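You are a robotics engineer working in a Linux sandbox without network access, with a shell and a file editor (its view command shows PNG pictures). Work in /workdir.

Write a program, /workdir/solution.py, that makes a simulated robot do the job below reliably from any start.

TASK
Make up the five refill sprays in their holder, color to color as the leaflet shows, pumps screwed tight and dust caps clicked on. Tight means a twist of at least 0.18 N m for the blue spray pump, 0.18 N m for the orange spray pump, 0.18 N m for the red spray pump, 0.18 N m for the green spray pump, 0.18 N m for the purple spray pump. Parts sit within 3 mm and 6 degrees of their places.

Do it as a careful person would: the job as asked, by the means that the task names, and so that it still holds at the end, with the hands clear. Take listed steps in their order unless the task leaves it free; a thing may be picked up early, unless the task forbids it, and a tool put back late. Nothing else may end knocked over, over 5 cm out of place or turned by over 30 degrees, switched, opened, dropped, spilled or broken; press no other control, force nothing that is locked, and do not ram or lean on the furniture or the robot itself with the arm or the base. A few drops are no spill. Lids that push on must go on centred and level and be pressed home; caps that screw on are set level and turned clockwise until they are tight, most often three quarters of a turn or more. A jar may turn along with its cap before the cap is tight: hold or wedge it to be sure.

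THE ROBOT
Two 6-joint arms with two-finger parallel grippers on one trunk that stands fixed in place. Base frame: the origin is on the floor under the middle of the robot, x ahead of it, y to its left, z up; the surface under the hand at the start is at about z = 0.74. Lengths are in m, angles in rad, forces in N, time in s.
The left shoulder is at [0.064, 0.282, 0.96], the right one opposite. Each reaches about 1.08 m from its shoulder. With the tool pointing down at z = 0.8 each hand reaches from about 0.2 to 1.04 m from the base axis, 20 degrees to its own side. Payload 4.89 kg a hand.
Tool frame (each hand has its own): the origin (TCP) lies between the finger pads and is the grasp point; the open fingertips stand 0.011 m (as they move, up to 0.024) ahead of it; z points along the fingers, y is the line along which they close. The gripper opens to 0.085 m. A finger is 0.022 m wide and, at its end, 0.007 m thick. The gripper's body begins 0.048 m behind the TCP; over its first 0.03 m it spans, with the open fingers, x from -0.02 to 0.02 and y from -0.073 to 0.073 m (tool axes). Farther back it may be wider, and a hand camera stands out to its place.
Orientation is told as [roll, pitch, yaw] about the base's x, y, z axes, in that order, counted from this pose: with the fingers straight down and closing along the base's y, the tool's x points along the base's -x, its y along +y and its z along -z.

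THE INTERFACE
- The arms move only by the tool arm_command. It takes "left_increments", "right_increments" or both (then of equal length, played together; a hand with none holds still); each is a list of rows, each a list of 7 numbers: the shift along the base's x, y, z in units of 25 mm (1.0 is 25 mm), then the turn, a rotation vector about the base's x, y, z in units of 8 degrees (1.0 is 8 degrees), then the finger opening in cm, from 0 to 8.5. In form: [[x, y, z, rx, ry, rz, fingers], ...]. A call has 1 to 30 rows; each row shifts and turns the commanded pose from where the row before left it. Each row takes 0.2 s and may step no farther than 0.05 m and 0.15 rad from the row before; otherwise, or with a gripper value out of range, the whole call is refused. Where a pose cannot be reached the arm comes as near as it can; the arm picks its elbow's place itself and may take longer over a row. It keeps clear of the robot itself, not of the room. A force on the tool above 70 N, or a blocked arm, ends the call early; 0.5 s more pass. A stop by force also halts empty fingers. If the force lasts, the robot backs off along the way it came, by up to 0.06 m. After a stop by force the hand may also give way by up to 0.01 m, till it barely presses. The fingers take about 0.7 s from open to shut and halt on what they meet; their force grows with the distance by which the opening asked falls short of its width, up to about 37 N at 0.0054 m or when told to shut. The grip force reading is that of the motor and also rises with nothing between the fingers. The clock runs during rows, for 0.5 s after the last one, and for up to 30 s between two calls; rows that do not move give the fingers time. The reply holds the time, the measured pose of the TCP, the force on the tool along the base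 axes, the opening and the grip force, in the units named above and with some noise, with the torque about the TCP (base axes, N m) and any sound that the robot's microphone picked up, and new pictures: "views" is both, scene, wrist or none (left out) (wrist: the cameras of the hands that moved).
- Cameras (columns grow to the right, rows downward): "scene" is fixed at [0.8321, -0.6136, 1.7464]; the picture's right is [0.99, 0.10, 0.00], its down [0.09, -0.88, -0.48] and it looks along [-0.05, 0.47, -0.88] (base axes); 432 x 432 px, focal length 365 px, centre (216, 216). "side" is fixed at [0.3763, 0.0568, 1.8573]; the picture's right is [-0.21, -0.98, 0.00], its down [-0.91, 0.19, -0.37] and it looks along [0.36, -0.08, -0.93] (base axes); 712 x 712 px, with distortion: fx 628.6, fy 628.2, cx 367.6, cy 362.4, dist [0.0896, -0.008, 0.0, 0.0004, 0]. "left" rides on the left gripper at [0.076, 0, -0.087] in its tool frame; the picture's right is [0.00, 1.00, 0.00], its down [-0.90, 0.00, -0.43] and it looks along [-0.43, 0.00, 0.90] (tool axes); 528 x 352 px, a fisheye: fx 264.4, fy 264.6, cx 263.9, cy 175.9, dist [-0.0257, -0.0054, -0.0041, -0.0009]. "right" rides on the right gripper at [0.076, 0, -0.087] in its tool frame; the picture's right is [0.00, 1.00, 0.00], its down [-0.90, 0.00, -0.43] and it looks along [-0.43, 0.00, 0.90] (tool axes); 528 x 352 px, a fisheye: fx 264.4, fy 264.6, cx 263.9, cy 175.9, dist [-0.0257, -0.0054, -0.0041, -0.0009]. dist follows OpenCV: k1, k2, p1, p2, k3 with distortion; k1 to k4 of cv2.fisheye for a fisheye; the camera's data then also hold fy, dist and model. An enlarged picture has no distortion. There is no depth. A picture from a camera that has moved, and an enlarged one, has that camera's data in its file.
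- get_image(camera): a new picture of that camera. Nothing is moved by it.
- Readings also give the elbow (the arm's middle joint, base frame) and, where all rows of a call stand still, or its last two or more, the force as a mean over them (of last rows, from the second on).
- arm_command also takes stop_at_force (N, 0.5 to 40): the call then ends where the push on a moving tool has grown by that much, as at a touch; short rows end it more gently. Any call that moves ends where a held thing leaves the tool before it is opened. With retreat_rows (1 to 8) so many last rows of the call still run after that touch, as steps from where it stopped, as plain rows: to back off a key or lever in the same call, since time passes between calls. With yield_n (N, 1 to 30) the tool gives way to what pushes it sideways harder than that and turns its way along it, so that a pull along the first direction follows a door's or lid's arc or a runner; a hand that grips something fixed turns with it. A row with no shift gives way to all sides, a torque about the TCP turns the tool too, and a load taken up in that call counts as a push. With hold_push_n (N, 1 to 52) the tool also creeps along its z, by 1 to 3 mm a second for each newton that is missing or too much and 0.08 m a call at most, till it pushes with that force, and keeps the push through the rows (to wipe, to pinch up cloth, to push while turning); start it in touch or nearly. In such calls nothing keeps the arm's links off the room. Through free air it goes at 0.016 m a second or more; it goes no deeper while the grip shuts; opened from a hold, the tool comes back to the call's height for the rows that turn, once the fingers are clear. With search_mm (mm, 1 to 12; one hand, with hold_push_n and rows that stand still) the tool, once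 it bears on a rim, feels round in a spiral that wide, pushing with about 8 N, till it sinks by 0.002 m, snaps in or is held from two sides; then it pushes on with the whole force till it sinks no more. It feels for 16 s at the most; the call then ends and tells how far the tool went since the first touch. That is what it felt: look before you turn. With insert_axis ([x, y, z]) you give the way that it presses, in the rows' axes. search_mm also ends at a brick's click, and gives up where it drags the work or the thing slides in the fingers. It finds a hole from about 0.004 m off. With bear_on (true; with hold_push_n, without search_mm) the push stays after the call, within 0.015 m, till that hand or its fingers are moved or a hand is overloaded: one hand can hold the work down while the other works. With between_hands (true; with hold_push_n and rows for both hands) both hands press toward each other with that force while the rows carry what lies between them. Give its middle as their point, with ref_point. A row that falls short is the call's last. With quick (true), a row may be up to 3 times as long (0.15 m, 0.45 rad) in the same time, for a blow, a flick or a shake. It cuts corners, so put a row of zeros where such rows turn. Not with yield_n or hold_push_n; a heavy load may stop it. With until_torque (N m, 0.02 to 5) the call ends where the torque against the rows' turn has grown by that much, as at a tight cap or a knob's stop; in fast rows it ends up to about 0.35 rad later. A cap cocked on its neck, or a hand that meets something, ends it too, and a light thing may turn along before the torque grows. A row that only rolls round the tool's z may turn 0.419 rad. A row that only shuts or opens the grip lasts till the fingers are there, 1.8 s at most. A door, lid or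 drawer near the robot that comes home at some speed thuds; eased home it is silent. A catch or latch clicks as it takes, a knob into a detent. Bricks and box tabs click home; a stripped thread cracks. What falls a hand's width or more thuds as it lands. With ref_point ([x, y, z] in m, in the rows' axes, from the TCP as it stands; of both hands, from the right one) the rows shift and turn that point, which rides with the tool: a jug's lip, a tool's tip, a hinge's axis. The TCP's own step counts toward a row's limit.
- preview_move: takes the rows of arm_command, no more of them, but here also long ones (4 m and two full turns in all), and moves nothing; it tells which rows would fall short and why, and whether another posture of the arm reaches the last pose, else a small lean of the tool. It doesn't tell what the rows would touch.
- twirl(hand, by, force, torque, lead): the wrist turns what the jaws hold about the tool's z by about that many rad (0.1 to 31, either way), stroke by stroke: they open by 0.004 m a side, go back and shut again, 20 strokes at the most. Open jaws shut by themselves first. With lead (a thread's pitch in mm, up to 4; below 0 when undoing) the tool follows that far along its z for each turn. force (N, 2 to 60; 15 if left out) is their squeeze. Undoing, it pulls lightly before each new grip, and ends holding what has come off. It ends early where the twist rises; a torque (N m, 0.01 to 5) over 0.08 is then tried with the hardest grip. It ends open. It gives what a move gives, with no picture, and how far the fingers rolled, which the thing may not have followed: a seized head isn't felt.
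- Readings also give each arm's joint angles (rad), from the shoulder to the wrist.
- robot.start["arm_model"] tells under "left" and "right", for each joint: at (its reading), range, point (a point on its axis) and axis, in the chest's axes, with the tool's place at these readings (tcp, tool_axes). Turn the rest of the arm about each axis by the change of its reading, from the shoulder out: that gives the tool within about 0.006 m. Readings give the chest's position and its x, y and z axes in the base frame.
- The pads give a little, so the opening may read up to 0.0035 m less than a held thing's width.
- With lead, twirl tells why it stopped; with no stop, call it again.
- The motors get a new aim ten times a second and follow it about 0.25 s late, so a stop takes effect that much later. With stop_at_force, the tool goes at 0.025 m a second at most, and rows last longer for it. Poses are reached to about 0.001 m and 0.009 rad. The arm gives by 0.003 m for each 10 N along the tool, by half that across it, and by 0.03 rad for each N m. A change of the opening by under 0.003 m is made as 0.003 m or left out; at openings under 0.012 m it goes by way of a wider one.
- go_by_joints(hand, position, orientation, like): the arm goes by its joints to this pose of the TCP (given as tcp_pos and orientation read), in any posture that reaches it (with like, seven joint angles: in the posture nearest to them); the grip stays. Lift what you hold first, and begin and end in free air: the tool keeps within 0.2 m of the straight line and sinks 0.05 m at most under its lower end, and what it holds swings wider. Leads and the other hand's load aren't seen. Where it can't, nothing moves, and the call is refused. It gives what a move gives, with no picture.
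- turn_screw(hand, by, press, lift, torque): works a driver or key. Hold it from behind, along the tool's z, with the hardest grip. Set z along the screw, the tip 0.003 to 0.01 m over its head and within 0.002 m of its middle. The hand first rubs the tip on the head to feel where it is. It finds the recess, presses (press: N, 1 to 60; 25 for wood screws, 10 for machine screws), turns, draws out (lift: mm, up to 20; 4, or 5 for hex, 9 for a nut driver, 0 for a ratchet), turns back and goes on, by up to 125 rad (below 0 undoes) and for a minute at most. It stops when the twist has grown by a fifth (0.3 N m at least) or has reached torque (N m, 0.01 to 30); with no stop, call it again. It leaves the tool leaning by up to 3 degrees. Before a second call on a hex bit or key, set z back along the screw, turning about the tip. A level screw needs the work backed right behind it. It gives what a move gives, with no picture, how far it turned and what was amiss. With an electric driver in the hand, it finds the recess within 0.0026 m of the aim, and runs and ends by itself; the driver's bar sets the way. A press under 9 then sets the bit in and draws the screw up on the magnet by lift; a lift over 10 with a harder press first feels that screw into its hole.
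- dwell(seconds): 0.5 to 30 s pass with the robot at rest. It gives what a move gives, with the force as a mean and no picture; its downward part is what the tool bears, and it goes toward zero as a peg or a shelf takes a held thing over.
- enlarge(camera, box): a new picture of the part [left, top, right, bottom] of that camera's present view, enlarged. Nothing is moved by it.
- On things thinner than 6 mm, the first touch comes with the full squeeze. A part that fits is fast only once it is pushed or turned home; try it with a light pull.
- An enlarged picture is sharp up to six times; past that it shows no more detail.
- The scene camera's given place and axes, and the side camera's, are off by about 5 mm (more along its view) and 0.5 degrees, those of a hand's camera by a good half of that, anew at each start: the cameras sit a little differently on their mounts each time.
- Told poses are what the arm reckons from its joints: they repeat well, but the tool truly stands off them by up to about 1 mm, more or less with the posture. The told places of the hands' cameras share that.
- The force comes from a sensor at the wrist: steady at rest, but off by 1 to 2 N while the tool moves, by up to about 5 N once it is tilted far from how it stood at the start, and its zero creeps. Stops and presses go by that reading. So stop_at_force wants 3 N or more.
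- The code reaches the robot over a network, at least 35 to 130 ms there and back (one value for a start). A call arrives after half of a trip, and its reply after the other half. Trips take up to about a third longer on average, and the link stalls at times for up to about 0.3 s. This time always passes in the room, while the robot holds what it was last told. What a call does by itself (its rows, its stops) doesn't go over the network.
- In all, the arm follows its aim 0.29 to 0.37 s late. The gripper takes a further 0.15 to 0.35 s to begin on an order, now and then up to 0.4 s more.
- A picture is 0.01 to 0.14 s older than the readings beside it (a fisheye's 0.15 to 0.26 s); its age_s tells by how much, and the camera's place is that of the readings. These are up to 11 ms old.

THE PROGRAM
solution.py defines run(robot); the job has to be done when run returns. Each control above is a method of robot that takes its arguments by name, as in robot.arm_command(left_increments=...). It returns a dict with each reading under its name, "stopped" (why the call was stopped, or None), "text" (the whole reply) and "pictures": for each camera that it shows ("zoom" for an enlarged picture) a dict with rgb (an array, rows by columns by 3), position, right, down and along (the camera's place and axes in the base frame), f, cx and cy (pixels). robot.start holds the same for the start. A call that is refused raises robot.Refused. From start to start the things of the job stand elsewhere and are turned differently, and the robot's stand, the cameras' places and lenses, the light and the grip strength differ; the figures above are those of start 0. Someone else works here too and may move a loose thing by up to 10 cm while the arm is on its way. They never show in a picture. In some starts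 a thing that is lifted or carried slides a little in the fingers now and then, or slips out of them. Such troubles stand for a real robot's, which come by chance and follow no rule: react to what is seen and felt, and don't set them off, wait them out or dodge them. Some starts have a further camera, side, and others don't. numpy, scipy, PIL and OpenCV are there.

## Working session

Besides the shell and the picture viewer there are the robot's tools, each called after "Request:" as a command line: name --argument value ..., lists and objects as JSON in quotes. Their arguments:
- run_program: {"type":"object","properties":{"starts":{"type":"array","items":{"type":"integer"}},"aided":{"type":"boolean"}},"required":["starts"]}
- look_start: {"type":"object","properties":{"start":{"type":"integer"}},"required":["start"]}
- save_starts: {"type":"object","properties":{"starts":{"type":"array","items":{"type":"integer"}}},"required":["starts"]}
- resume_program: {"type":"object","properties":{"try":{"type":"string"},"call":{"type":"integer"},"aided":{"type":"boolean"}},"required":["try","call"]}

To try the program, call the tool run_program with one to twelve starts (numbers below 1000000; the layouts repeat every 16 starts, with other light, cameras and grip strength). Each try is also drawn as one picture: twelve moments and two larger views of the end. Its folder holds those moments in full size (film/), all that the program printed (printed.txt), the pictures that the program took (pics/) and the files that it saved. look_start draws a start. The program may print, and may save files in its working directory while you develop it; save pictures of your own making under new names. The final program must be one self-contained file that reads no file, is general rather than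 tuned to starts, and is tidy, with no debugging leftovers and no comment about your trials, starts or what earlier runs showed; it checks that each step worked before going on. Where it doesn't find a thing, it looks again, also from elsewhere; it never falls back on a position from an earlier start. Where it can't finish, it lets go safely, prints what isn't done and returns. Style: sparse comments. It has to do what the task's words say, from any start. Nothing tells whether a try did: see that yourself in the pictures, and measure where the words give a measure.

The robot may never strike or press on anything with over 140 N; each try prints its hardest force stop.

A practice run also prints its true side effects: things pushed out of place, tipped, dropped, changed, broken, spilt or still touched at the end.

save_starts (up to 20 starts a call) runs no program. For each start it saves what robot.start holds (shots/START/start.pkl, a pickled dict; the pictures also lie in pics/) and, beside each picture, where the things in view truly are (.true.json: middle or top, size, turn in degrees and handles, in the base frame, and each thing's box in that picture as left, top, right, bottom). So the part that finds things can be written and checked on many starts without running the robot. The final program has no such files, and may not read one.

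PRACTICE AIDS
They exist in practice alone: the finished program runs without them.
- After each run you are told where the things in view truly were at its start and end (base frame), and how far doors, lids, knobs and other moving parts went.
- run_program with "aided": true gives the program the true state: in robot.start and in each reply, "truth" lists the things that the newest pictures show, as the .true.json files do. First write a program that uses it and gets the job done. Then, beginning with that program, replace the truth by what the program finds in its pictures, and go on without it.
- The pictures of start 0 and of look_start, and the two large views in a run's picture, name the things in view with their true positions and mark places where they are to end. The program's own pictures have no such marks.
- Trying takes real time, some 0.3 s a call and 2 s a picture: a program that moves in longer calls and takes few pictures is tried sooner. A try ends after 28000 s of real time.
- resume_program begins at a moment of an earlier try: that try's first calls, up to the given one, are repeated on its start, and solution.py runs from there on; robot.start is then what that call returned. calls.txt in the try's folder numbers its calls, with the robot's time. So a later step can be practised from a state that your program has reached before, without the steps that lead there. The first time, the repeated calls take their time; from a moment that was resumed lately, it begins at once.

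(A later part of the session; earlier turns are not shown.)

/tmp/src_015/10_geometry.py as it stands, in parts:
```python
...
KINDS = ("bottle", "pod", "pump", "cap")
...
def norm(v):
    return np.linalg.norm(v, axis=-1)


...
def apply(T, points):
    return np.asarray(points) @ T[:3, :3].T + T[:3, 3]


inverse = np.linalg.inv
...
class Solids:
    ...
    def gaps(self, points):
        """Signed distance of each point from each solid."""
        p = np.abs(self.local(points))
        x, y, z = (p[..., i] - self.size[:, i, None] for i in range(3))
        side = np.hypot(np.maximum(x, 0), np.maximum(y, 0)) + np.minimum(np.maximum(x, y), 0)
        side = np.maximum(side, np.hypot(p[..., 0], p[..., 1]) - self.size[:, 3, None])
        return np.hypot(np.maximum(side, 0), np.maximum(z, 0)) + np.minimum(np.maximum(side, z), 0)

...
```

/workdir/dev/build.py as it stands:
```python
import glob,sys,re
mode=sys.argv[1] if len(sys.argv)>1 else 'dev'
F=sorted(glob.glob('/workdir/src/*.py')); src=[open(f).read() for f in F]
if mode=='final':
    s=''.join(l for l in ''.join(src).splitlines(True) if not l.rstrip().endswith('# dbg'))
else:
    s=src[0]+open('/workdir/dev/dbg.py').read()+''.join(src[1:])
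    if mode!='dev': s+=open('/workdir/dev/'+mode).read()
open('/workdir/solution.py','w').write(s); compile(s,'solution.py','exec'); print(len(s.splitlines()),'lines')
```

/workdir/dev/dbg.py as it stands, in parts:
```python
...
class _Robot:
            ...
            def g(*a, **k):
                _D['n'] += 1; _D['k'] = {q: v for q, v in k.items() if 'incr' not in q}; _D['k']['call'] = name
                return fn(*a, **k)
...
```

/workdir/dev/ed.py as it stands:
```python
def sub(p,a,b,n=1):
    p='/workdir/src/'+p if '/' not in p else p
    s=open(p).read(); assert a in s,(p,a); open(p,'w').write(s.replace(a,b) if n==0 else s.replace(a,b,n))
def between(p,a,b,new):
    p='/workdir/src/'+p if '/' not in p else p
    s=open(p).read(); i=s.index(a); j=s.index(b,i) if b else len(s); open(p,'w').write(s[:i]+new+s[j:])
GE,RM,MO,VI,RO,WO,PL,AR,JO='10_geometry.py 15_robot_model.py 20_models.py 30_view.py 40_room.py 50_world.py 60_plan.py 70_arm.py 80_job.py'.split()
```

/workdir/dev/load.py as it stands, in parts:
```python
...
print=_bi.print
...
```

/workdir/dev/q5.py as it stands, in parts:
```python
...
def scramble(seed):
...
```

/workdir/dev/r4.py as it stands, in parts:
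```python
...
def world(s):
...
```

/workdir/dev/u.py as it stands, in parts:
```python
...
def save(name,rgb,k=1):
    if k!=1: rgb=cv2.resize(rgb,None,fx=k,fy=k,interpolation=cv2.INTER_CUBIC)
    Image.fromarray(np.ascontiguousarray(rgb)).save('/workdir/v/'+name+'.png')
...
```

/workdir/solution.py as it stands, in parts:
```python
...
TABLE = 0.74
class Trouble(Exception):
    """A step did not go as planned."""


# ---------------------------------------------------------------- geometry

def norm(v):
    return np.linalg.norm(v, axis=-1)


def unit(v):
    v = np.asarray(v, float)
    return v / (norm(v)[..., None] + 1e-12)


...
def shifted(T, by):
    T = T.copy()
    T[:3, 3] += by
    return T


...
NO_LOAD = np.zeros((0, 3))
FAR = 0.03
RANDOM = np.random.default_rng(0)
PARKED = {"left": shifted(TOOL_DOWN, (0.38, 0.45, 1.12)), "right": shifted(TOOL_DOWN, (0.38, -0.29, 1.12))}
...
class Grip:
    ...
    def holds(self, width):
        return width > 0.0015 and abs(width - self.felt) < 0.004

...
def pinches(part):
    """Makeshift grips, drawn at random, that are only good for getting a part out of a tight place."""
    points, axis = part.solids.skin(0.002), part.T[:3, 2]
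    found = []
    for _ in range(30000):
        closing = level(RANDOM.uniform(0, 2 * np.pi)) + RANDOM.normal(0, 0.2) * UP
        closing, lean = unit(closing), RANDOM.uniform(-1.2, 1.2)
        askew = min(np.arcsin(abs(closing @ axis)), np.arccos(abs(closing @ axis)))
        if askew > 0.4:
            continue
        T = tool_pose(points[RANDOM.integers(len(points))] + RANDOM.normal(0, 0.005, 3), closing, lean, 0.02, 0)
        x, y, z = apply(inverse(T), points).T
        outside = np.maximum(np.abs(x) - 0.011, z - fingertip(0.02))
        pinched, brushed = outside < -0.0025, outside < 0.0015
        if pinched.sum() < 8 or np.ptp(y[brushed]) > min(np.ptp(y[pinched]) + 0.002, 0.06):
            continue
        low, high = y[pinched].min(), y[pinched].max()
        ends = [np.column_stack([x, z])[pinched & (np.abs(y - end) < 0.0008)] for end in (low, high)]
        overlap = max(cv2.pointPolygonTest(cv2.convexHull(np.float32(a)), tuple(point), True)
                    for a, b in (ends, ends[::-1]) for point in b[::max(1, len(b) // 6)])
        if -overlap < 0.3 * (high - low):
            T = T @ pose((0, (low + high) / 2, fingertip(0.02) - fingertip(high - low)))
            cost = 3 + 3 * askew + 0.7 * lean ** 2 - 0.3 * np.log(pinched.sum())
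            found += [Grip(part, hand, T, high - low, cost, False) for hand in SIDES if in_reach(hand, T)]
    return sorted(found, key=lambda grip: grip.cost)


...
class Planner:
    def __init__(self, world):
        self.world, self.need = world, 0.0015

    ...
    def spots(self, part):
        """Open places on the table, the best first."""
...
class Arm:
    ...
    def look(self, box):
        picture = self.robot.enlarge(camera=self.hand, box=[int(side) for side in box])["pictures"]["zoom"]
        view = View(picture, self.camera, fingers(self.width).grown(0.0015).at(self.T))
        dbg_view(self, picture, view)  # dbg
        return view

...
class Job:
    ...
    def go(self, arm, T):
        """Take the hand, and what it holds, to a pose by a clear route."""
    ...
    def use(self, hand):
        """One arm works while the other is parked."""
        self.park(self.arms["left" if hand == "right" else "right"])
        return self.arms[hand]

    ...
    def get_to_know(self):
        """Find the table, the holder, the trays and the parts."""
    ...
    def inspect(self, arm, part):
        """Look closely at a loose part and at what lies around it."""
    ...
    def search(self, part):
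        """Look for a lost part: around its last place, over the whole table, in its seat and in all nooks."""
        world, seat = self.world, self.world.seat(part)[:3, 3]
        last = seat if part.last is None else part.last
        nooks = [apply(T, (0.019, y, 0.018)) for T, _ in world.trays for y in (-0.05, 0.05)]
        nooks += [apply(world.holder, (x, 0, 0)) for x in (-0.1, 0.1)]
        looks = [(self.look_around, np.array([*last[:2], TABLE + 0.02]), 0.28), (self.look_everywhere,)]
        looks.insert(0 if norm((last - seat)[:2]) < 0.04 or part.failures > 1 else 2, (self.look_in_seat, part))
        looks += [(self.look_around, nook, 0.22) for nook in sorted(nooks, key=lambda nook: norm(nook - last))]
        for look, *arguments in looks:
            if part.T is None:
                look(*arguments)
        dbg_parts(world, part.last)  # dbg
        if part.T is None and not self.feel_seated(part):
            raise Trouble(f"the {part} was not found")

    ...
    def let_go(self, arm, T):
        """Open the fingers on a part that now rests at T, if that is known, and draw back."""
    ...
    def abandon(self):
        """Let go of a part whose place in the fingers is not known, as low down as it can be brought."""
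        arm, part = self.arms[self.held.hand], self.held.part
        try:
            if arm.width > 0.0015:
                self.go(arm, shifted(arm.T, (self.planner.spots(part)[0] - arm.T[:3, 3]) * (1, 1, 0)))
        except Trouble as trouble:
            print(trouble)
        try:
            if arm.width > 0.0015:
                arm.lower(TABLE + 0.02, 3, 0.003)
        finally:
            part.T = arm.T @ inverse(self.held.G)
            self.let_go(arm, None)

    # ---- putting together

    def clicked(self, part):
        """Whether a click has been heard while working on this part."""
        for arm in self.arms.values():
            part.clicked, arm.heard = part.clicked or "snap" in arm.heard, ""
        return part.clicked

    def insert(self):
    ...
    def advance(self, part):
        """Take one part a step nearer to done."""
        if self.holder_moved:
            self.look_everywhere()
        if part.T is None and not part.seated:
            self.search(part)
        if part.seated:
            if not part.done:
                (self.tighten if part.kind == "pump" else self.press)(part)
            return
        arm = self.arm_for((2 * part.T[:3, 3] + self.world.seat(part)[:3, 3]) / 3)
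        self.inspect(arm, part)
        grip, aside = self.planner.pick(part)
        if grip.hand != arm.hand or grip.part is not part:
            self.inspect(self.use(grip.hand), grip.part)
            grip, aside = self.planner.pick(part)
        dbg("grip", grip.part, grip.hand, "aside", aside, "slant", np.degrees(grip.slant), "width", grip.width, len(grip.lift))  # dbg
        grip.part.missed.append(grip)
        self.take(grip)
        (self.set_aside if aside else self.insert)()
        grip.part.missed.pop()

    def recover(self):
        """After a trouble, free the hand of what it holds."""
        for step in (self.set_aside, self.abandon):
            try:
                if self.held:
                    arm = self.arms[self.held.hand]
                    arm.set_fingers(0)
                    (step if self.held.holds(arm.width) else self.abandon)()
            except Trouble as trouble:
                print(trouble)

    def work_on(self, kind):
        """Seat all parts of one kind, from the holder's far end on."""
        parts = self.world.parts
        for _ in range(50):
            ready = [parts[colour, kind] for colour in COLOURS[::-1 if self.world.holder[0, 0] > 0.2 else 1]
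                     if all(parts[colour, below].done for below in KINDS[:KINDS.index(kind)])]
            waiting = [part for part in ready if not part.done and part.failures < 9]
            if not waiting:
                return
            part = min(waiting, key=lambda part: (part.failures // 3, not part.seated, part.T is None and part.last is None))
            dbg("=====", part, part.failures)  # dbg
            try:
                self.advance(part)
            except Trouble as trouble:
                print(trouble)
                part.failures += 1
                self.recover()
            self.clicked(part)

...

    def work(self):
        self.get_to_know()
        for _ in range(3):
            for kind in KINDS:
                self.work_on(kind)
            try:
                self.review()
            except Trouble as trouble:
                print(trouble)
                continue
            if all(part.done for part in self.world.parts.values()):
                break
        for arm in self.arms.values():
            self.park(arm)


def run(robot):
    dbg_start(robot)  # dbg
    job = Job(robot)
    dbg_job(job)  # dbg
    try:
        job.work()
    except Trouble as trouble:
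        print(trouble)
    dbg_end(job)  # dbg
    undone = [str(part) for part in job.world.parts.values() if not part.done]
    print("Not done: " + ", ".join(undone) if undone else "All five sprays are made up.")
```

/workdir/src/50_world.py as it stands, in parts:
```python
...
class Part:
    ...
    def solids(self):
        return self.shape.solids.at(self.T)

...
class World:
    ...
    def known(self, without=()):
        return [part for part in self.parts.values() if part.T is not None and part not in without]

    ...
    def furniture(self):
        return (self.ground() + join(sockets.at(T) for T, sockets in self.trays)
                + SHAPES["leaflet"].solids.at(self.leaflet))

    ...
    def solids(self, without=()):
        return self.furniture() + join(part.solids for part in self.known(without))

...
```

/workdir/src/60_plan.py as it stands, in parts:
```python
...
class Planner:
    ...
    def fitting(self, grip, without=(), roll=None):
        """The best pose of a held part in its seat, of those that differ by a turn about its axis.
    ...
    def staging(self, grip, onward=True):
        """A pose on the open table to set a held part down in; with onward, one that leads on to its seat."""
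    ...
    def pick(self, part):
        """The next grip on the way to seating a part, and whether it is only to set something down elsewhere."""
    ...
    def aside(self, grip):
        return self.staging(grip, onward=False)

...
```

View /workdir/runs/020_start1001/film.png

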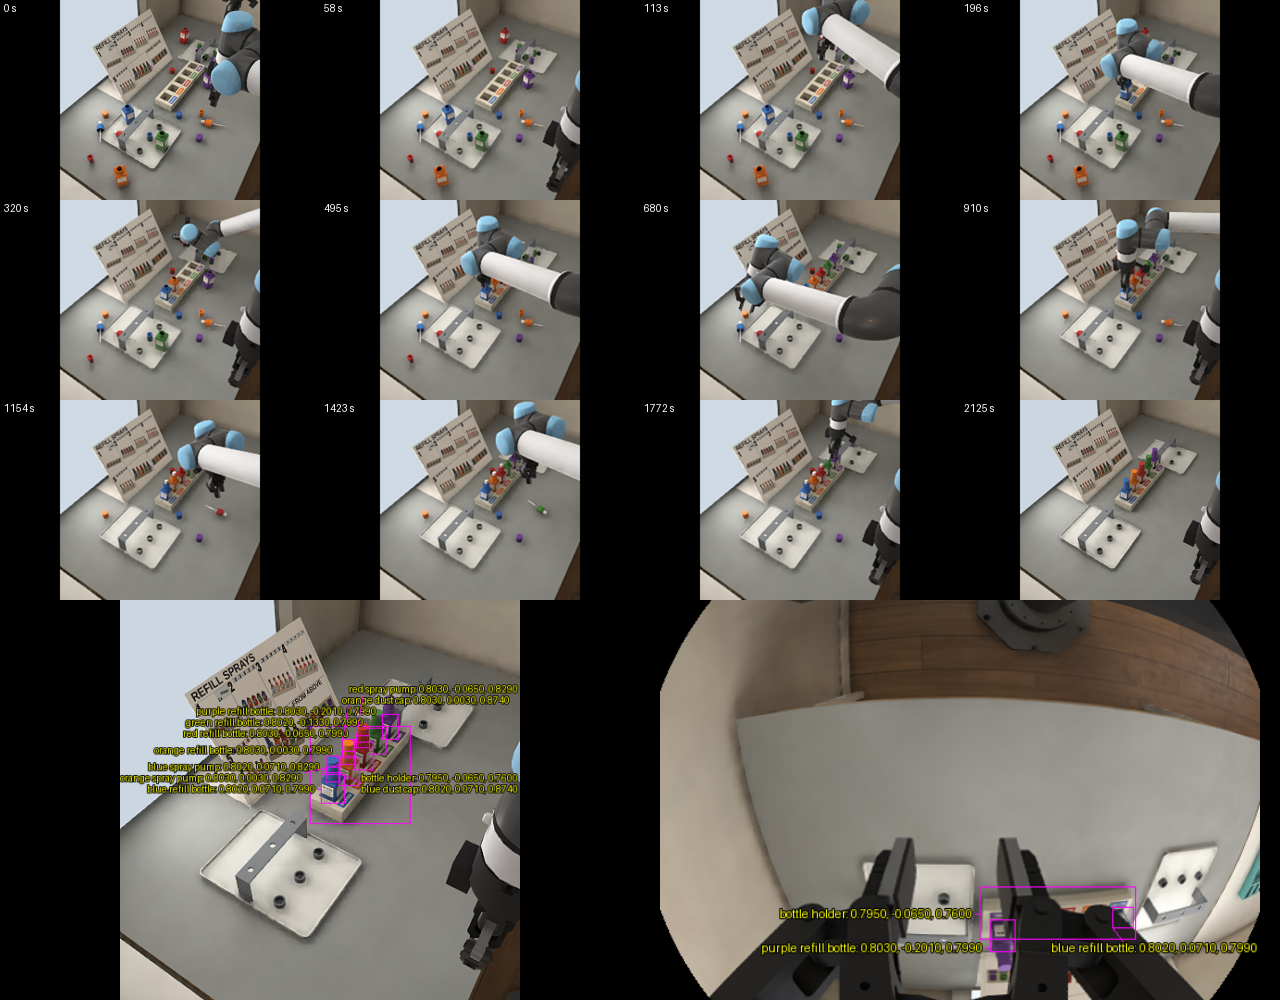

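```bash
cd /workdir; ls runs/020_start1001/pics | tail -6; cat > dev/ends.py <<'E'
import sys,glob,os
from PIL import Image, ImageDraw
run=sys.argv[1]
ds=sorted(glob.glob(f'/workdir/runs/{run}_start*'))
S=400
W=Image.new('RGB',(4*S,((len(ds)+3)//4)*S))
for i,d in enumerate(ds):
    ps=sorted(glob.glob(d+'/pics/*zoom*.png'),key=lambda p:int(os.path.basename(p).split('_')[0]))
    k=int(sys.argv[2]) if len(sys.argv)>2 else -1
    im=Image.open(ps[k]).convert('RGB').resize((S,S)); ImageDraw.Draw(im).text((3,3),os.path.basename(d),fill=(255,255,0))
    W.paste(im,((i%4)*S,(i//4)*S))
W.save('/workdir/v/ends.png')
E
python dev/ends.py 020
```

```text
848_zoom.json
848_zoom.png
850_zoom.json
850_zoom.png
852_zoom.json
852_zoom.png
```

View /workdir/v/ends.png

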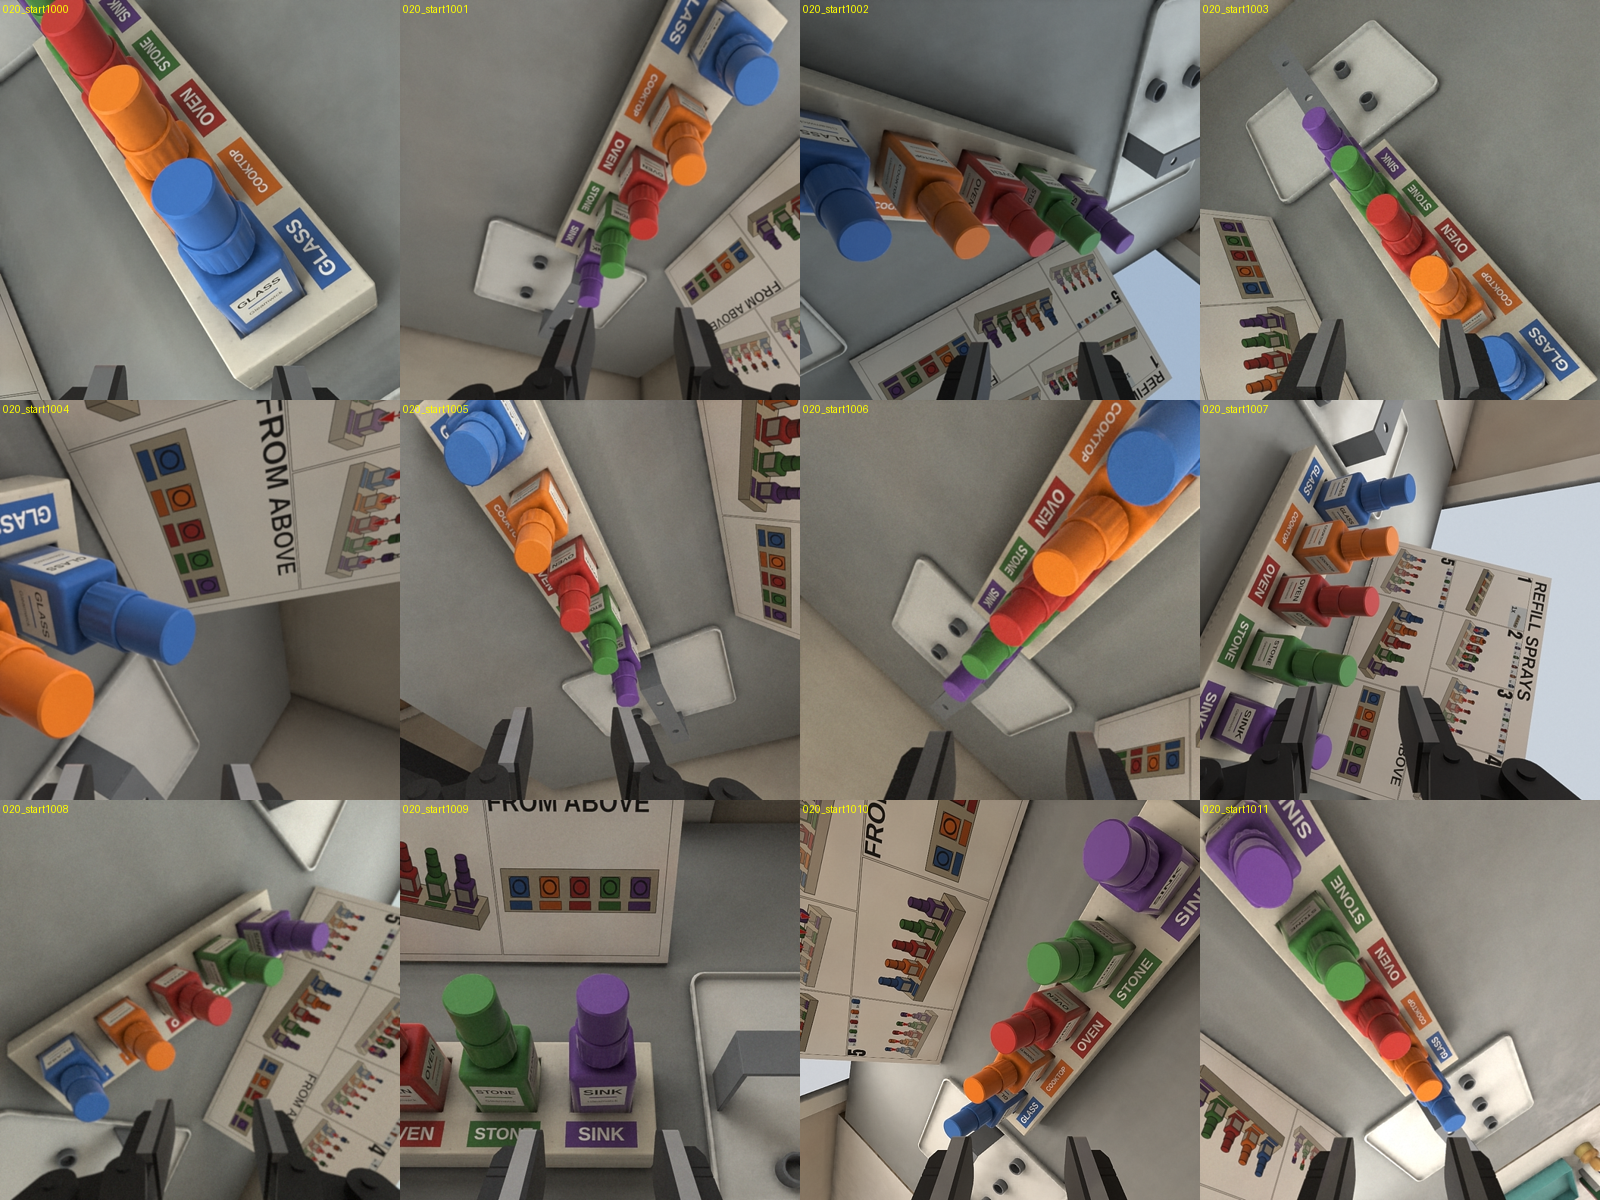

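```bash
cd /workdir; cat dev/q5.py; ls dev
```

```text
from p1 import *
def scramble(seed):
    rng=np.random.default_rng(seed); W=loadw(seed%16); t=W.table; mid=t[:,1].mean()
    if rng.random()<.5:
        for _ in range(200):
            H=pose((t[0,0]+rng.uniform(.36,.45),mid+rng.uniform(-.03,.05),HOLDER_TOP),rng.uniform(0,6.3)*UP)
            S=join(SHAPES['tray'].solids.at(T) for T,_ in W.trays)+SHAPES['leaflet'].solids.at(W.leaflet)
            if S.gaps(SHAPES['holder'].plain.at(H).skin(.02)).min()>.012: W.holder=H; break
    move=[]
    for p in W.parts.values():
        if p.T is None: continue
        soc=min(S.at(T).gaps(p.T[None,:3,3]*[1,1,0]+[0,0,.75]).min() for T,S in W.trays)<-.005
        if not(p.kind=='pump' and p.T[2,2]>.9 or p.kind=='pod' and soc): move.append(p)
    old={p:p.T for p in move}
    for p in move: p.T=None
    for p in sorted(move,key=lambda p:p.kind!='pump'):
        q=[apply(inverse(T),old[p][:3,3]) for T,_ in W.trays]; on=[i for i in range(2) if abs(q[i][0])<.14 and abs(q[i][1])<.11]
        S=W.solids()
        for n in range(3000):
            tray=on and n<1500
            xy=apply(W.trays[on[0]][0],[rng.uniform(-.125,.125),rng.uniform(-.095,.095),0])[:2] if tray else np.array([t[0,0]+rng.uniform(.14,.75),mid+rng.uniform(-.5,.58)])
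            z=TABLE+.004*bool(tray)+(.0154 if p.kind=='pump' else HALF_LENGTHS[p.kind])
            T=frame([*xy,z],level(rng.uniform(0,6.3)),UP) if p.kind=='pump' else pose([*xy,z],rng.uniform(0,6.3)*UP)
            if min(norm(T[:3,3]-[.064,.282*s,.96]) for s in(1,-1))>1.08: continue
            pts=apply(T,p.shape.points)
            if not tray and min(np.abs(apply(inverse(U),pts)[:,:2]).__sub__([.14,.11]).max(1).min() for U,_ in W.trays)<.01: continue
            if xy[0]>t[0,0]+.55 and abs(xy[1]-W.leaflet[1,3])<.25: continue
            if W.furniture().gaps(pts[pts[:,2]>z-(.009 if p.kind=='pump' else HALF_LENGTHS[p.kind]-.007)]).min()<.005: continue
            if join(o.solids for o in W.known()).gaps(pts).min(initial=1)<.014 or SHAPES['holder'].plain.at(W.holder).gaps(pts).min()<.02: continue
            p.T=T; break
    if W.holder[0,0]>.2: W.parts={(c,k):W.parts[c,k] for k in KINDS for c in COLOURS[::-1]}
    return W
class A:
    def off(self,T): return 0
if __name__=='__main__':
  for s in eval(sys.argv[1]):
    W=scramble(s); print(s,'yaw%.0f'%np.degrees(heading(W.holder[:3,0])),play(W),end='')
    P=Planner(W)
    for p in W.parts.values():
        if p.kind=='cap': p.T=None; p.seated=False
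    for p in W.parts.values():
        if p.kind=='pump' and p.T is not None:
            try: P.overhead(p,{'left':A(),'right':A()})
            except Trouble as t: print('TROUBLE',t,end='')
    print(flush=True)
build.py
c1.py
dbg.py
dims.py
dims2.py
dims3.py
ed.py
ends.py
lib0.py
lib1.py
lib2.py
load.py
look1.py
p1.py
p2.py
p3.py
pumps.py
q1.py
q2.py
q3.py
q4.py
q5.py
r1.py
r2.py
r3.py
r4.py
r5.py
r6.py
r7.py
resume.py
sh.py
show.py
sum.py
t0.py
t1.py
t2.py
t3.py
t4.py
u.py
w0.pkl
w1.pkl
w10.pkl
w11.pkl
w12.pkl
w13.pkl
w14.pkl
w15.pkl
w2.pkl
w3.pkl
w4.pkl
w5.pkl
w6.pkl
w7.pkl
w8.pkl
w9.pkl
x_drop.py
x_hand.py
x_one.py
x_resume.py
```

```bash
cd /workdir; cat dev/p1.py; cat dev/dbg.py; cat dev/ed.py
```

```text
from load import *
import time,multiprocessing as mp
PARK={h:shifted(TOOL_DOWN,p) for h,p in (('left',(.38,.45,1.12)),('right',(.38,-.29,1.12)))}
def loadw(s):
    d=pickle.load(open('/workdir/dev/w%d.pkl'%s,'rb')); W=World(); W.table=d['table']; W.holder=d['holder']; W.leaflet=d['leaflet']; W.trays=[(a,Solids(b,c)) for a,b,c in d['trays']]
    for k,T in d['parts'].items():
        if T is not None and T[2,2]>.99: T=frame(T[:3,3],UP,T[:3,0])
        W.parts[k].T=T
    return W
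def play(W):
    P=Planner(W); o=''; t0=time.time()
    for p in W.parts.values():
        if p.T is None: o+='LOST %s; '%p; continue
        for n in range(5):
            t=time.time()
            try: g,staged=P.pick(p)
            except Trouble as e: o+='TROUBLE %s at %s; '%(e,p.T[:3,3].round(3)); p.T=W.seat(p); p.seated=True; break
            q=g.part; tool=q.T@g.G; sp=P.space(g.hand,[q])
            T=(lambda t:P.aside(g) if t is None else t)(P.staging(g)) if staged else P.fitting(g)
            r=sp.route(g.lift[-1],shifted(T@g.G,(.05 if staged else ENTRIES[q.kind]+.03)*UP),g.width,g.load)
            r0=P.space(g.hand).route(PARK[g.hand],g.start,g.opening)
            if staged or g.slant>.6 and (q.kind!='pump' or g.slant>1.2) or not r or not r0 or time.time()-t>8: 
                o+='%s%s %s b%.0f g%.0f w%.0f room%.1f lift%d%s%s %.0fs; '%('STAGE ' if staged else '',q,g.hand[0],np.degrees(g.slant),np.degrees(tilt(-tool[:3,2])),g.width*1e3,sp.room(tool,g.opening)*1e3,len(g.lift),'' if r else ' NOROUTE','' if r0 else ' NOROUTE0',time.time()-t)
            q.T=T
            if not staged: q.seated=True; break
    return '%.0fs %s'%(time.time()-t0,o)
def one(s): return '%d %s'%(s,play(loadw(s)))
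if __name__=='__main__':
    with mp.Pool(2) as P:
        for o in P.imap(one,eval(sys.argv[1])): print(o,flush=True)


# dev helpers
import pickle as _pk, builtins as _bi, time as _tm, traceback as _tb
np.set_printoptions(precision=4, suppress=True, linewidth=250)
_D = dict(f=None, n=0, t=0.0, job=None, robot=None, saves=0)
def dbg(*a):
    if _D['f']: _bi.print('[%d %.0fs]' % (_D['n'], _D['t']), *[('%.3f' % x if isinstance(x, float) else np.round(x, 3 if np.abs(x).max(initial=0) < 1.5 else 1) if isinstance(x, np.ndarray) else x) for x in a], file=_D['f'])
def print(*a): dbg('PRINT', *a); _bi.print(*a)
class _Robot:
    pass
def dbg_start(robot):
    _D['f'] = open('dbg.txt', 'w', buffering=1); _D['moves'] = open('moves.txt', 'w', buffering=1); _D['views'] = open('views.pkl', 'wb'); _D['states'] = open('states.pkl', 'wb'); _D['robot'] = robot
    for name in ('arm_command', 'enlarge', 'get_image', 'twirl', 'dwell', 'preview_move', 'go_by_joints'):
        def wrap(fn, name=name):
            def g(*a, **k):
                _D['n'] += 1; _D['k'] = {q: v for q, v in k.items() if 'incr' not in q}; _D['k']['call'] = name
                return fn(*a, **k)
            return g
        setattr(robot, name, wrap(getattr(robot, name)))
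def dbg_job(job): _D['job'] = job
def dbg_read(arm):
    if not _D['f']: return
    r, h = arm.reply, arm.hand; _D['t'] = r['t']
    extra = {k: v for k, v in r.items() if not k.startswith(('left', 'right', 'chest')) and k not in ('t', 'text', 'truth', 'pictures', 'arm_model') and v is not None}
    _bi.print(_D['n'], r['t'], h[0], r[h + '_tcp_pos'], r[h + '_orientation'], 'F', r[h + '_force'], 'M', r[h + '_moment'], 'w', r[h + '_grip_width'], 'q6', r[h + '_joint angles'][-1], _D.get('k'), extra, file=_D['moves'])
    extra = {k: str(v).replace('the force on the tool changed by as much as was asked', 'touch').split('; the commanded')[0] for k, v in extra.items() if not k.startswith('stopped in')}
    if extra and not str(extra).endswith("touch'}"): dbg('  reply', h[0], r[h + '_tcp_pos'], 'F', r[h + '_force'], 'w', r[h + '_grip_width'], str(extra)[:260])
def _state():
    job = _D['job']; W = job.world
    return dict(n=_D['n'], table=W.table, holder=W.holder, leaflet=W.leaflet, trays=[(a, b.T, b.size) for a, b in W.trays],
                parts={k: p.T for k, p in W.parts.items()}, flags={k: (p.seated, p.done, p.failures, p.score) for k, p in W.parts.items()},
                cams={h: (a.camera.told, a.camera.error, a.camera.gains, a.camera.bias.copy()) for h, a in job.arms.items()},
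                held=job.held and ((job.held.part.colour, job.held.part.kind), job.held.hand, job.held.G, job.held.width))
def dbg_view(arm, picture, view):
    if not _D['f']: return
    e = {k: v for k, v in picture.items() if k != 'rgb'}
    e.update(jpg=cv2.imencode('.webp', picture['rgb'], [cv2.IMWRITE_WEBP_QUALITY, 97])[1].tobytes(), hand=arm.hand, pose=(arm.T[:3, 3].copy(), arm.T[:3, :3].copy()), w=arm.width, n=_D['n'], tag=_tb.extract_stack()[-3].name + '/' + _tb.extract_stack()[-4].name, state=_state())
    _pk.dump(e, _D['views']); _D['views'].flush()
def dbg_parts(world, point=None):
    for p in world.parts.values():
        if p.T is None: (point is None or p.last is not None) and dbg('   LOST', p)
        elif not p.seated and (point is None and p.score < .6 or point is not None and norm(p.middle - point) < .03): dbg('   part', p, p.T[:3, 3], 'axis', p.T[:3, 2].round(2), float(p.score))
def dbg_hand(arm, part, expected, loose, T, slid, support):
    R = arm.T[:3, :3].T
    f = lambda T: '%s %.1fdeg' % ((R @ (T - expected)[:3, 3] * 1000).round(2), np.degrees((R @ rotation_between(expected, T))[1]))
    dbg('inhand', part, 'loose', f(loose), 'final', f(T), 'slid %.2f' % (slid * 1000), float(support))
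def dbg_end(job):
    _pk.dump(_state(), _D['states']); _D['states'].flush()
def sub(p,a,b,n=1):
    p='/workdir/src/'+p if '/' not in p else p
    s=open(p).read(); assert a in s,(p,a); open(p,'w').write(s.replace(a,b) if n==0 else s.replace(a,b,n))
def between(p,a,b,new):
    p='/workdir/src/'+p if '/' not in p else p
    s=open(p).read(); i=s.index(a); j=s.index(b,i) if b else len(s); open(p,'w').write(s[:i]+new+s[j:])
GE,RM,MO,VI,RO,WO,PL,AR,JO='10_geometry.py 15_robot_model.py 20_models.py 30_view.py 40_room.py 50_world.py 60_plan.py 70_arm.py 80_job.py'.split()
```

```bash
cd /workdir/dev; export OMP_NUM_THREADS=1 OPENBLAS_NUM_THREADS=1; cat load.py; cat > q6.py <<'E'
from q5 import *
def play2(W):
    P=Planner(W); o=''; t0=time.time()
    for rnd in range(3):
      for p in W.parts.values():
        if p.seated or not all(W.parts[p.colour,k].seated for k in KINDS[:KINDS.index(p.kind)]): continue
        for n in range(6):
            t=time.time()
            try: g,staged=P.pick(p)
            except Trouble as e:
                near=sorted((round(float(q.solids.gaps(apply(p.T,p.shape.points)).min()*1e3)),str(q)) for q in W.known([p]))[:2]
                o+='R%d TROUBLE %s at %s tray %s furn %.0f %s %.0fs; '%(rnd,p,p.T[:3,3].round(3),[apply(inverse(T),p.T[:3,3]).round(3) for T,_ in W.trays if norm(T[:3,3]-p.T[:3,3])<.2],1e3*W.furniture().gaps(apply(p.T,p.shape.middle)[None]).min(),near,time.time()-t); break
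            q=g.part
            T=(lambda t:P.aside(g) if t is None else t)(P.staging(g)) if staged else P.fitting(g)
            q.T=T
            if not staged: q.seated=True; break
    return '%.0fs %s left: %s'%(time.time()-t0,o,[str(p) for p in W.parts.values() if not p.seated])
if __name__=='__main__':
  for s in eval(sys.argv[1]): print(s,play2(scramble(s)),flush=True)
E
timeout 570 python q6.py "[123,134,136,138,156]"
```

```text
import glob,sys
sys.path.insert(0,'/workdir/dev')
from u import *
for _f in (lambda F:F[:1]+['/workdir/dev/dbg.py']+F[1:])(sorted(glob.glob('/workdir/src/*.py'))): exec(compile(open(_f).read(),_f,'exec'))
def P4(pr):
    T=np.eye(4); T[:3,3]=pr[0]; T[:3,:3]=pr[1]; return T
def cams(s):
    st=start(s); out={}
    for h in SIDES:
        T=np.eye(4); T[:3,:3]=Rotation.from_euler('xyz',st[h+'_orientation']).as_matrix(); T=T@TOOL_DOWN; T[:3,3]=st[h+'_tcp_pos']
        out[h]=Camera(st['pictures'][h],T)
    return out
def mkview(e,C):
    T=P4(e['pose']); v=View(e,C[e['hand']],fingers(e['w']).grown(.002).at(T)); v.hand=e['hand']; v.tag=e['tag']; v.tool=T; return v
def overlay(view,items,k=1,others=Solids()):
    im=cv2.resize(view.rgb,None,fx=k,fy=k,interpolation=cv2.INTER_CUBIC)
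    for shape,T in items:
        idx,px,n=visible_edges(view,shape,T,others)
        for p in px:
            q=(p+.5)*k-.5
            cv2.circle(im,(int(round(q[0]*8)),int(round(q[1]*8))),8,(255,255,0),-1,cv2.LINE_AA,3)
    return im
def wire(im,view,S,k=1,col=(255,0,255)):
    for T,sz in zip(S.T,S.size):
        if sz[3]<1:
            a=np.linspace(0,2*np.pi,17); ring=np.stack([np.clip(np.cos(a)*sz[3],-sz[0],sz[0]),np.clip(np.sin(a)*sz[3],-sz[1],sz[1]),0*a],1)
        else: ring=np.array([[-1,-1,0],[1,-1,0],[1,1,0],[-1,1,0],[-1,-1,0]])*sz[:3]
        W=[apply(T,ring+s*sz[2]*UP) for s in(-1,1)]
        if min(((w-view.eye)@view.T[:3,2]).min() for w in W)<.01: continue
        A,B=[np.clip(((view.project(w)+.5)*k-.5),-9e3,9e3).round().astype(np.int32) for w in W]
        cv2.polylines(im,[A,B],False,col,1)
        for i in range(0,len(A)-1,max(1,len(A)//4)): cv2.line(im,tuple(map(int,A[i])),tuple(map(int,B[i])),col,1)
    return im

print=_bi.print
def views_of(run):
    out=[]
    with open(glob.glob('/workdir/runs/%s/views.pkl'%run)[0],'rb') as f:
        while True:
            try: e=pickle.load(f)
            except Exception: break
            out.append(e)
    return out
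def state_world(d):
    W=World(); W.table=d['table']; W.holder=d['holder']; W.leaflet=d['leaflet']; W.trays=[(a,Solids(b,c)) for a,b,c in d['trays']]
    for k,T in d['parts'].items():
        p=W.parts[k]; p.T=T; p.seated,p.done,p.failures,p.score=d['flags'][k]
    return W
def state_view(e,d=None):
    d=d or e['state']; C=Camera.__new__(Camera); C.told,C.error,C.gains,C.bias=(*d['cams'][e['hand']],np.zeros(3))[:4]
    e['rgb']=cv2.imdecode(np.frombuffer(e['jpg'],np.uint8),1); T=P4(e['pose']); v=View(e,C,fingers(e['w']).grown(.0015).at(T)); v.tool=T; v.tag=e['tag']; v.n=e['n']; return v
123 32s R0 TROUBLE red pump at [0.796 0.289 0.759] tray [array([ 0.005, -0.051,  0.019])] furn 15 [(68, 'blue bottle'), (92, 'blue pump')] 18s;  left: []
134 205s R0 TROUBLE green cap at [ 0.825 -0.193  0.758] tray [array([0.034, 0.076, 0.018])] furn 14 [(65, 'purple bottle'), (88, 'purple pump')] 64s; R1 TROUBLE green cap at [ 0.825 -0.193  0.758] tray [array([0.034, 0.076, 0.018])] furn 14 [(65, 'purple bottle'), (88, 'purple pump')] 66s; R2 TROUBLE green cap at [ 0.825 -0.193  0.758] tray [array([0.034, 0.076, 0.018])] furn 14 [(65, 'purple bottle'), (88, 'purple pump')] 67s;  left: ['green cap']
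136 182s R0 TROUBLE red pod at [0.767 0.368 0.762] tray [array([ 0.027, -0.071,  0.023])] furn 21 [(103, 'blue pump'), (259, 'purple bottle')] 41s; R1 TROUBLE red pod at [0.767 0.368 0.762] tray [array([ 0.027, -0.071,  0.023])] furn 21 [(259, 'purple bottle'), (266, 'green bottle')] 40s; R2 TROUBLE red pod at [0.767 0.368 0.762] tray [array([ 0.027, -0.071,  0.023])] furn 21 [(259, 'purple bottle'), (266, 'green bottle')] 41s;  left: ['red pod', 'red pump', 'red cap']
```

```bash
cd /workdir/dev; pkill -f q6.py; export OMP_NUM_THREADS=1 OPENBLAS_NUM_THREADS=1; cp -r ../src /tmp/src_020; python - <<'E'
from ed import *
sub(JO,"""            self.inspect(self.use(grip.hand), grip.part)
            grip, aside""","""            self.inspect(self.use(grip.hand), grip.part)
            if part.T is None:
                return
            grip, aside""")
sub(JO,"""        for look, *arguments in looks:
            if part.T is None:
                look(*arguments)
""","""        for look, *arguments in looks:
            if part.T is None:
                attempt(look, *arguments)
""")
sub(GE,'''    """A step did not go as planned."""

''','''    """A step did not go as planned."""


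def attempt(step, *arguments):
    """Run a step and tell of any trouble; gives whether there was none."""
    try:
        step(*arguments)
    except Trouble as trouble:
        print(trouble)
        return False
    return True

''')
between(JO,"        try:\n            if arm.width > 0.0015:\n                self.go(","    # ---- putting together","""        if arm.width > 0.0015:
            for spot in self.planner.spots(part):
                if attempt(self.go, arm, shifted(arm.T, (spot - arm.T[:3, 3]) * (1, 1, 0))) or arm.width < 0.0015:
                    break
        if arm.width > 0.0015:
            attempt(arm.lower, TABLE + 0.02, 3, 0.003)
        part.T = arm.T @ inverse(self.held.G)
        self.let_go(arm, None)

""")
between(JO,"    def recover(self):","    def work_on",'''    def recover(self):
        """After a trouble, free the hand of what it holds."""
        if self.held:
            arm = self.arms[self.held.hand]
            if attempt(arm.set_fingers, 0) and self.held.holds(arm.width):
                attempt(self.set_aside)
        if self.held:
            attempt(self.abandon)

''')
sub(JO,"""            try:
                self.advance(part)
            except Trouble as trouble:
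                print(trouble)
                part.failures += 1
""","""            if not attempt(self.advance, part):
                part.failures += 1
""")
between(JO,"    def work(self):","\n\ndef run",'''    def work(self):
        self.get_to_know()
        parts = self.world.parts.values()
        for _ in range(3):
            for kind in KINDS:
                self.work_on(kind)
            if attempt(self.review) and all(part.done for part in parts):
                break
            for part in parts:
                part.failures = 0
        for arm in self.arms.values():
            attempt(self.park, arm)
''')
sub(JO,"""    try:
        job.work()
    except Trouble as trouble:
        print(trouble)
""","""    attempt(job.work)
""")
sub(PL,"        self.world, self.need = world, 0.0015","        self.world = world")
sub(PL,"self.need","LEAST_ROOM",0)
sub(PL,"FAR = 0.03\n","LEAST_ROOM, FAR = 0.0015, 0.03\n")
sub(PL,"""                    for a, b in (ends, ends[::-1]) for point""","""                      for a, b in (ends, ends[::-1]) for point""")
E
cd ..; python dev/build.py final; awk 'length>120{print FILENAME": "FNR": "length}' solution.py | wc -l; awk 'length>120{print FNR": "$0}' solution.py; python -m pyflakes solution.py 2>&1 | head; grep -n dbg solution.py
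```

```text
2133 lines
19
393:         solid += (box((s * 0.135, -0.11, 0), (s * 0.14, 0.11, 0.012)) + box((-0.14, s * 0.106, 0), (0.14, s * 0.111, 0.012))
825:         turns = [frame(0 * UP, np.sqrt(1 - z * z) * level(2.4 * i) + z * UP, UP) for i, z in enumerate(np.linspace(-0.9, 0.97, 40))]
940:         best = self.judge(part, T, views, [step for step in (0.012, 0.008, 0.005, 0.003, 0.002, 0.001) if step <= reach])
1009:         for kinds, least, freedom in ((KINDS[:1], 0.65, 0), (KINDS, 0.72, 0), (KINDS, 0.62, 1), (KINDS, 0.62, 2), (KINDS, 0.45, 1)):
1012:                           if (part.T is None and (freedom < 2 or part.last is not None)) or (part in doubtful and not freedom)]
1134:             eased = [T for T in (Line(self.hand, A, PARKED[self.hand]).at(t) for t in (0.03, 0.1, 0.3)) if in_reach(self.hand, T)]
1190:                 if self.sweep([up, out, begun], width, need + 0.001, load, 0.0025) > 0 and self.room(begun, width) > need:
1203:         self.cost = cost + 1.2 * self.slant ** 2 * self.fits - 0.8 * SIDES[hand] * T[1, 3] + 0.1 * abs(joints(hand, T)[0][5])
1268:         for hand, closing, lean in itertools.product(SIDES, lines, np.radians(np.arange(-60, 61, 7.5 if lying else 15))):
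1375:             if cost < least and min(own.gap(T @ grip.G, *c) for c in hand_skin(round(grip.width * 1000))) > need - 0.0055:
1408:                 T = frame([*spot[:2], TABLE + WIDTHS[part.kind] / 2], level(yaw), UP) @ inverse(frame(0 * UP, UP, -along))
1410:             if space.gap(lifted, part.shape.points) > 0.012 and self.set_down(grip, shifted(T, 0.002 * UP), space, 0.05) > 0:
1429:             if not grip and (self.direct(part, loose[:count]) or self.best_pick(part, grips(part), self.staging, loose[:count])):
1450:                     aims = [frame(0 * UP, np.sin(lean) * level(heading(point - arm_base(hand)) + aside) - np.cos(lean) * UP, top)
1455:                     poses = [over_point(point + rise * UP, aim, turn) for rise, turn in [(0.06, 0), *((0, t) for t in turns)]]
1524:             stopped = self.call(self.robot.arm_command, **{f"{self.hand}_increments": rows[first:first + 30]}, **options)
1649:                 route = in_reach(arm.hand, T) and space.room(T, arm.opening) > 0.01 and space.route(arm.T, T, arm.opening)
1927:                          (0.003, 0.003, 0.003, 0.05, 0.05, 0.05) if closely else (0.0007, 0.0007, 0.001, 0.01, 0.01, 0.02))
2097:             part = min(waiting, key=lambda part: (part.failures // 3, not part.seated, part.T is None and part.last is None))
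python3.13: No module named pyflakes
```

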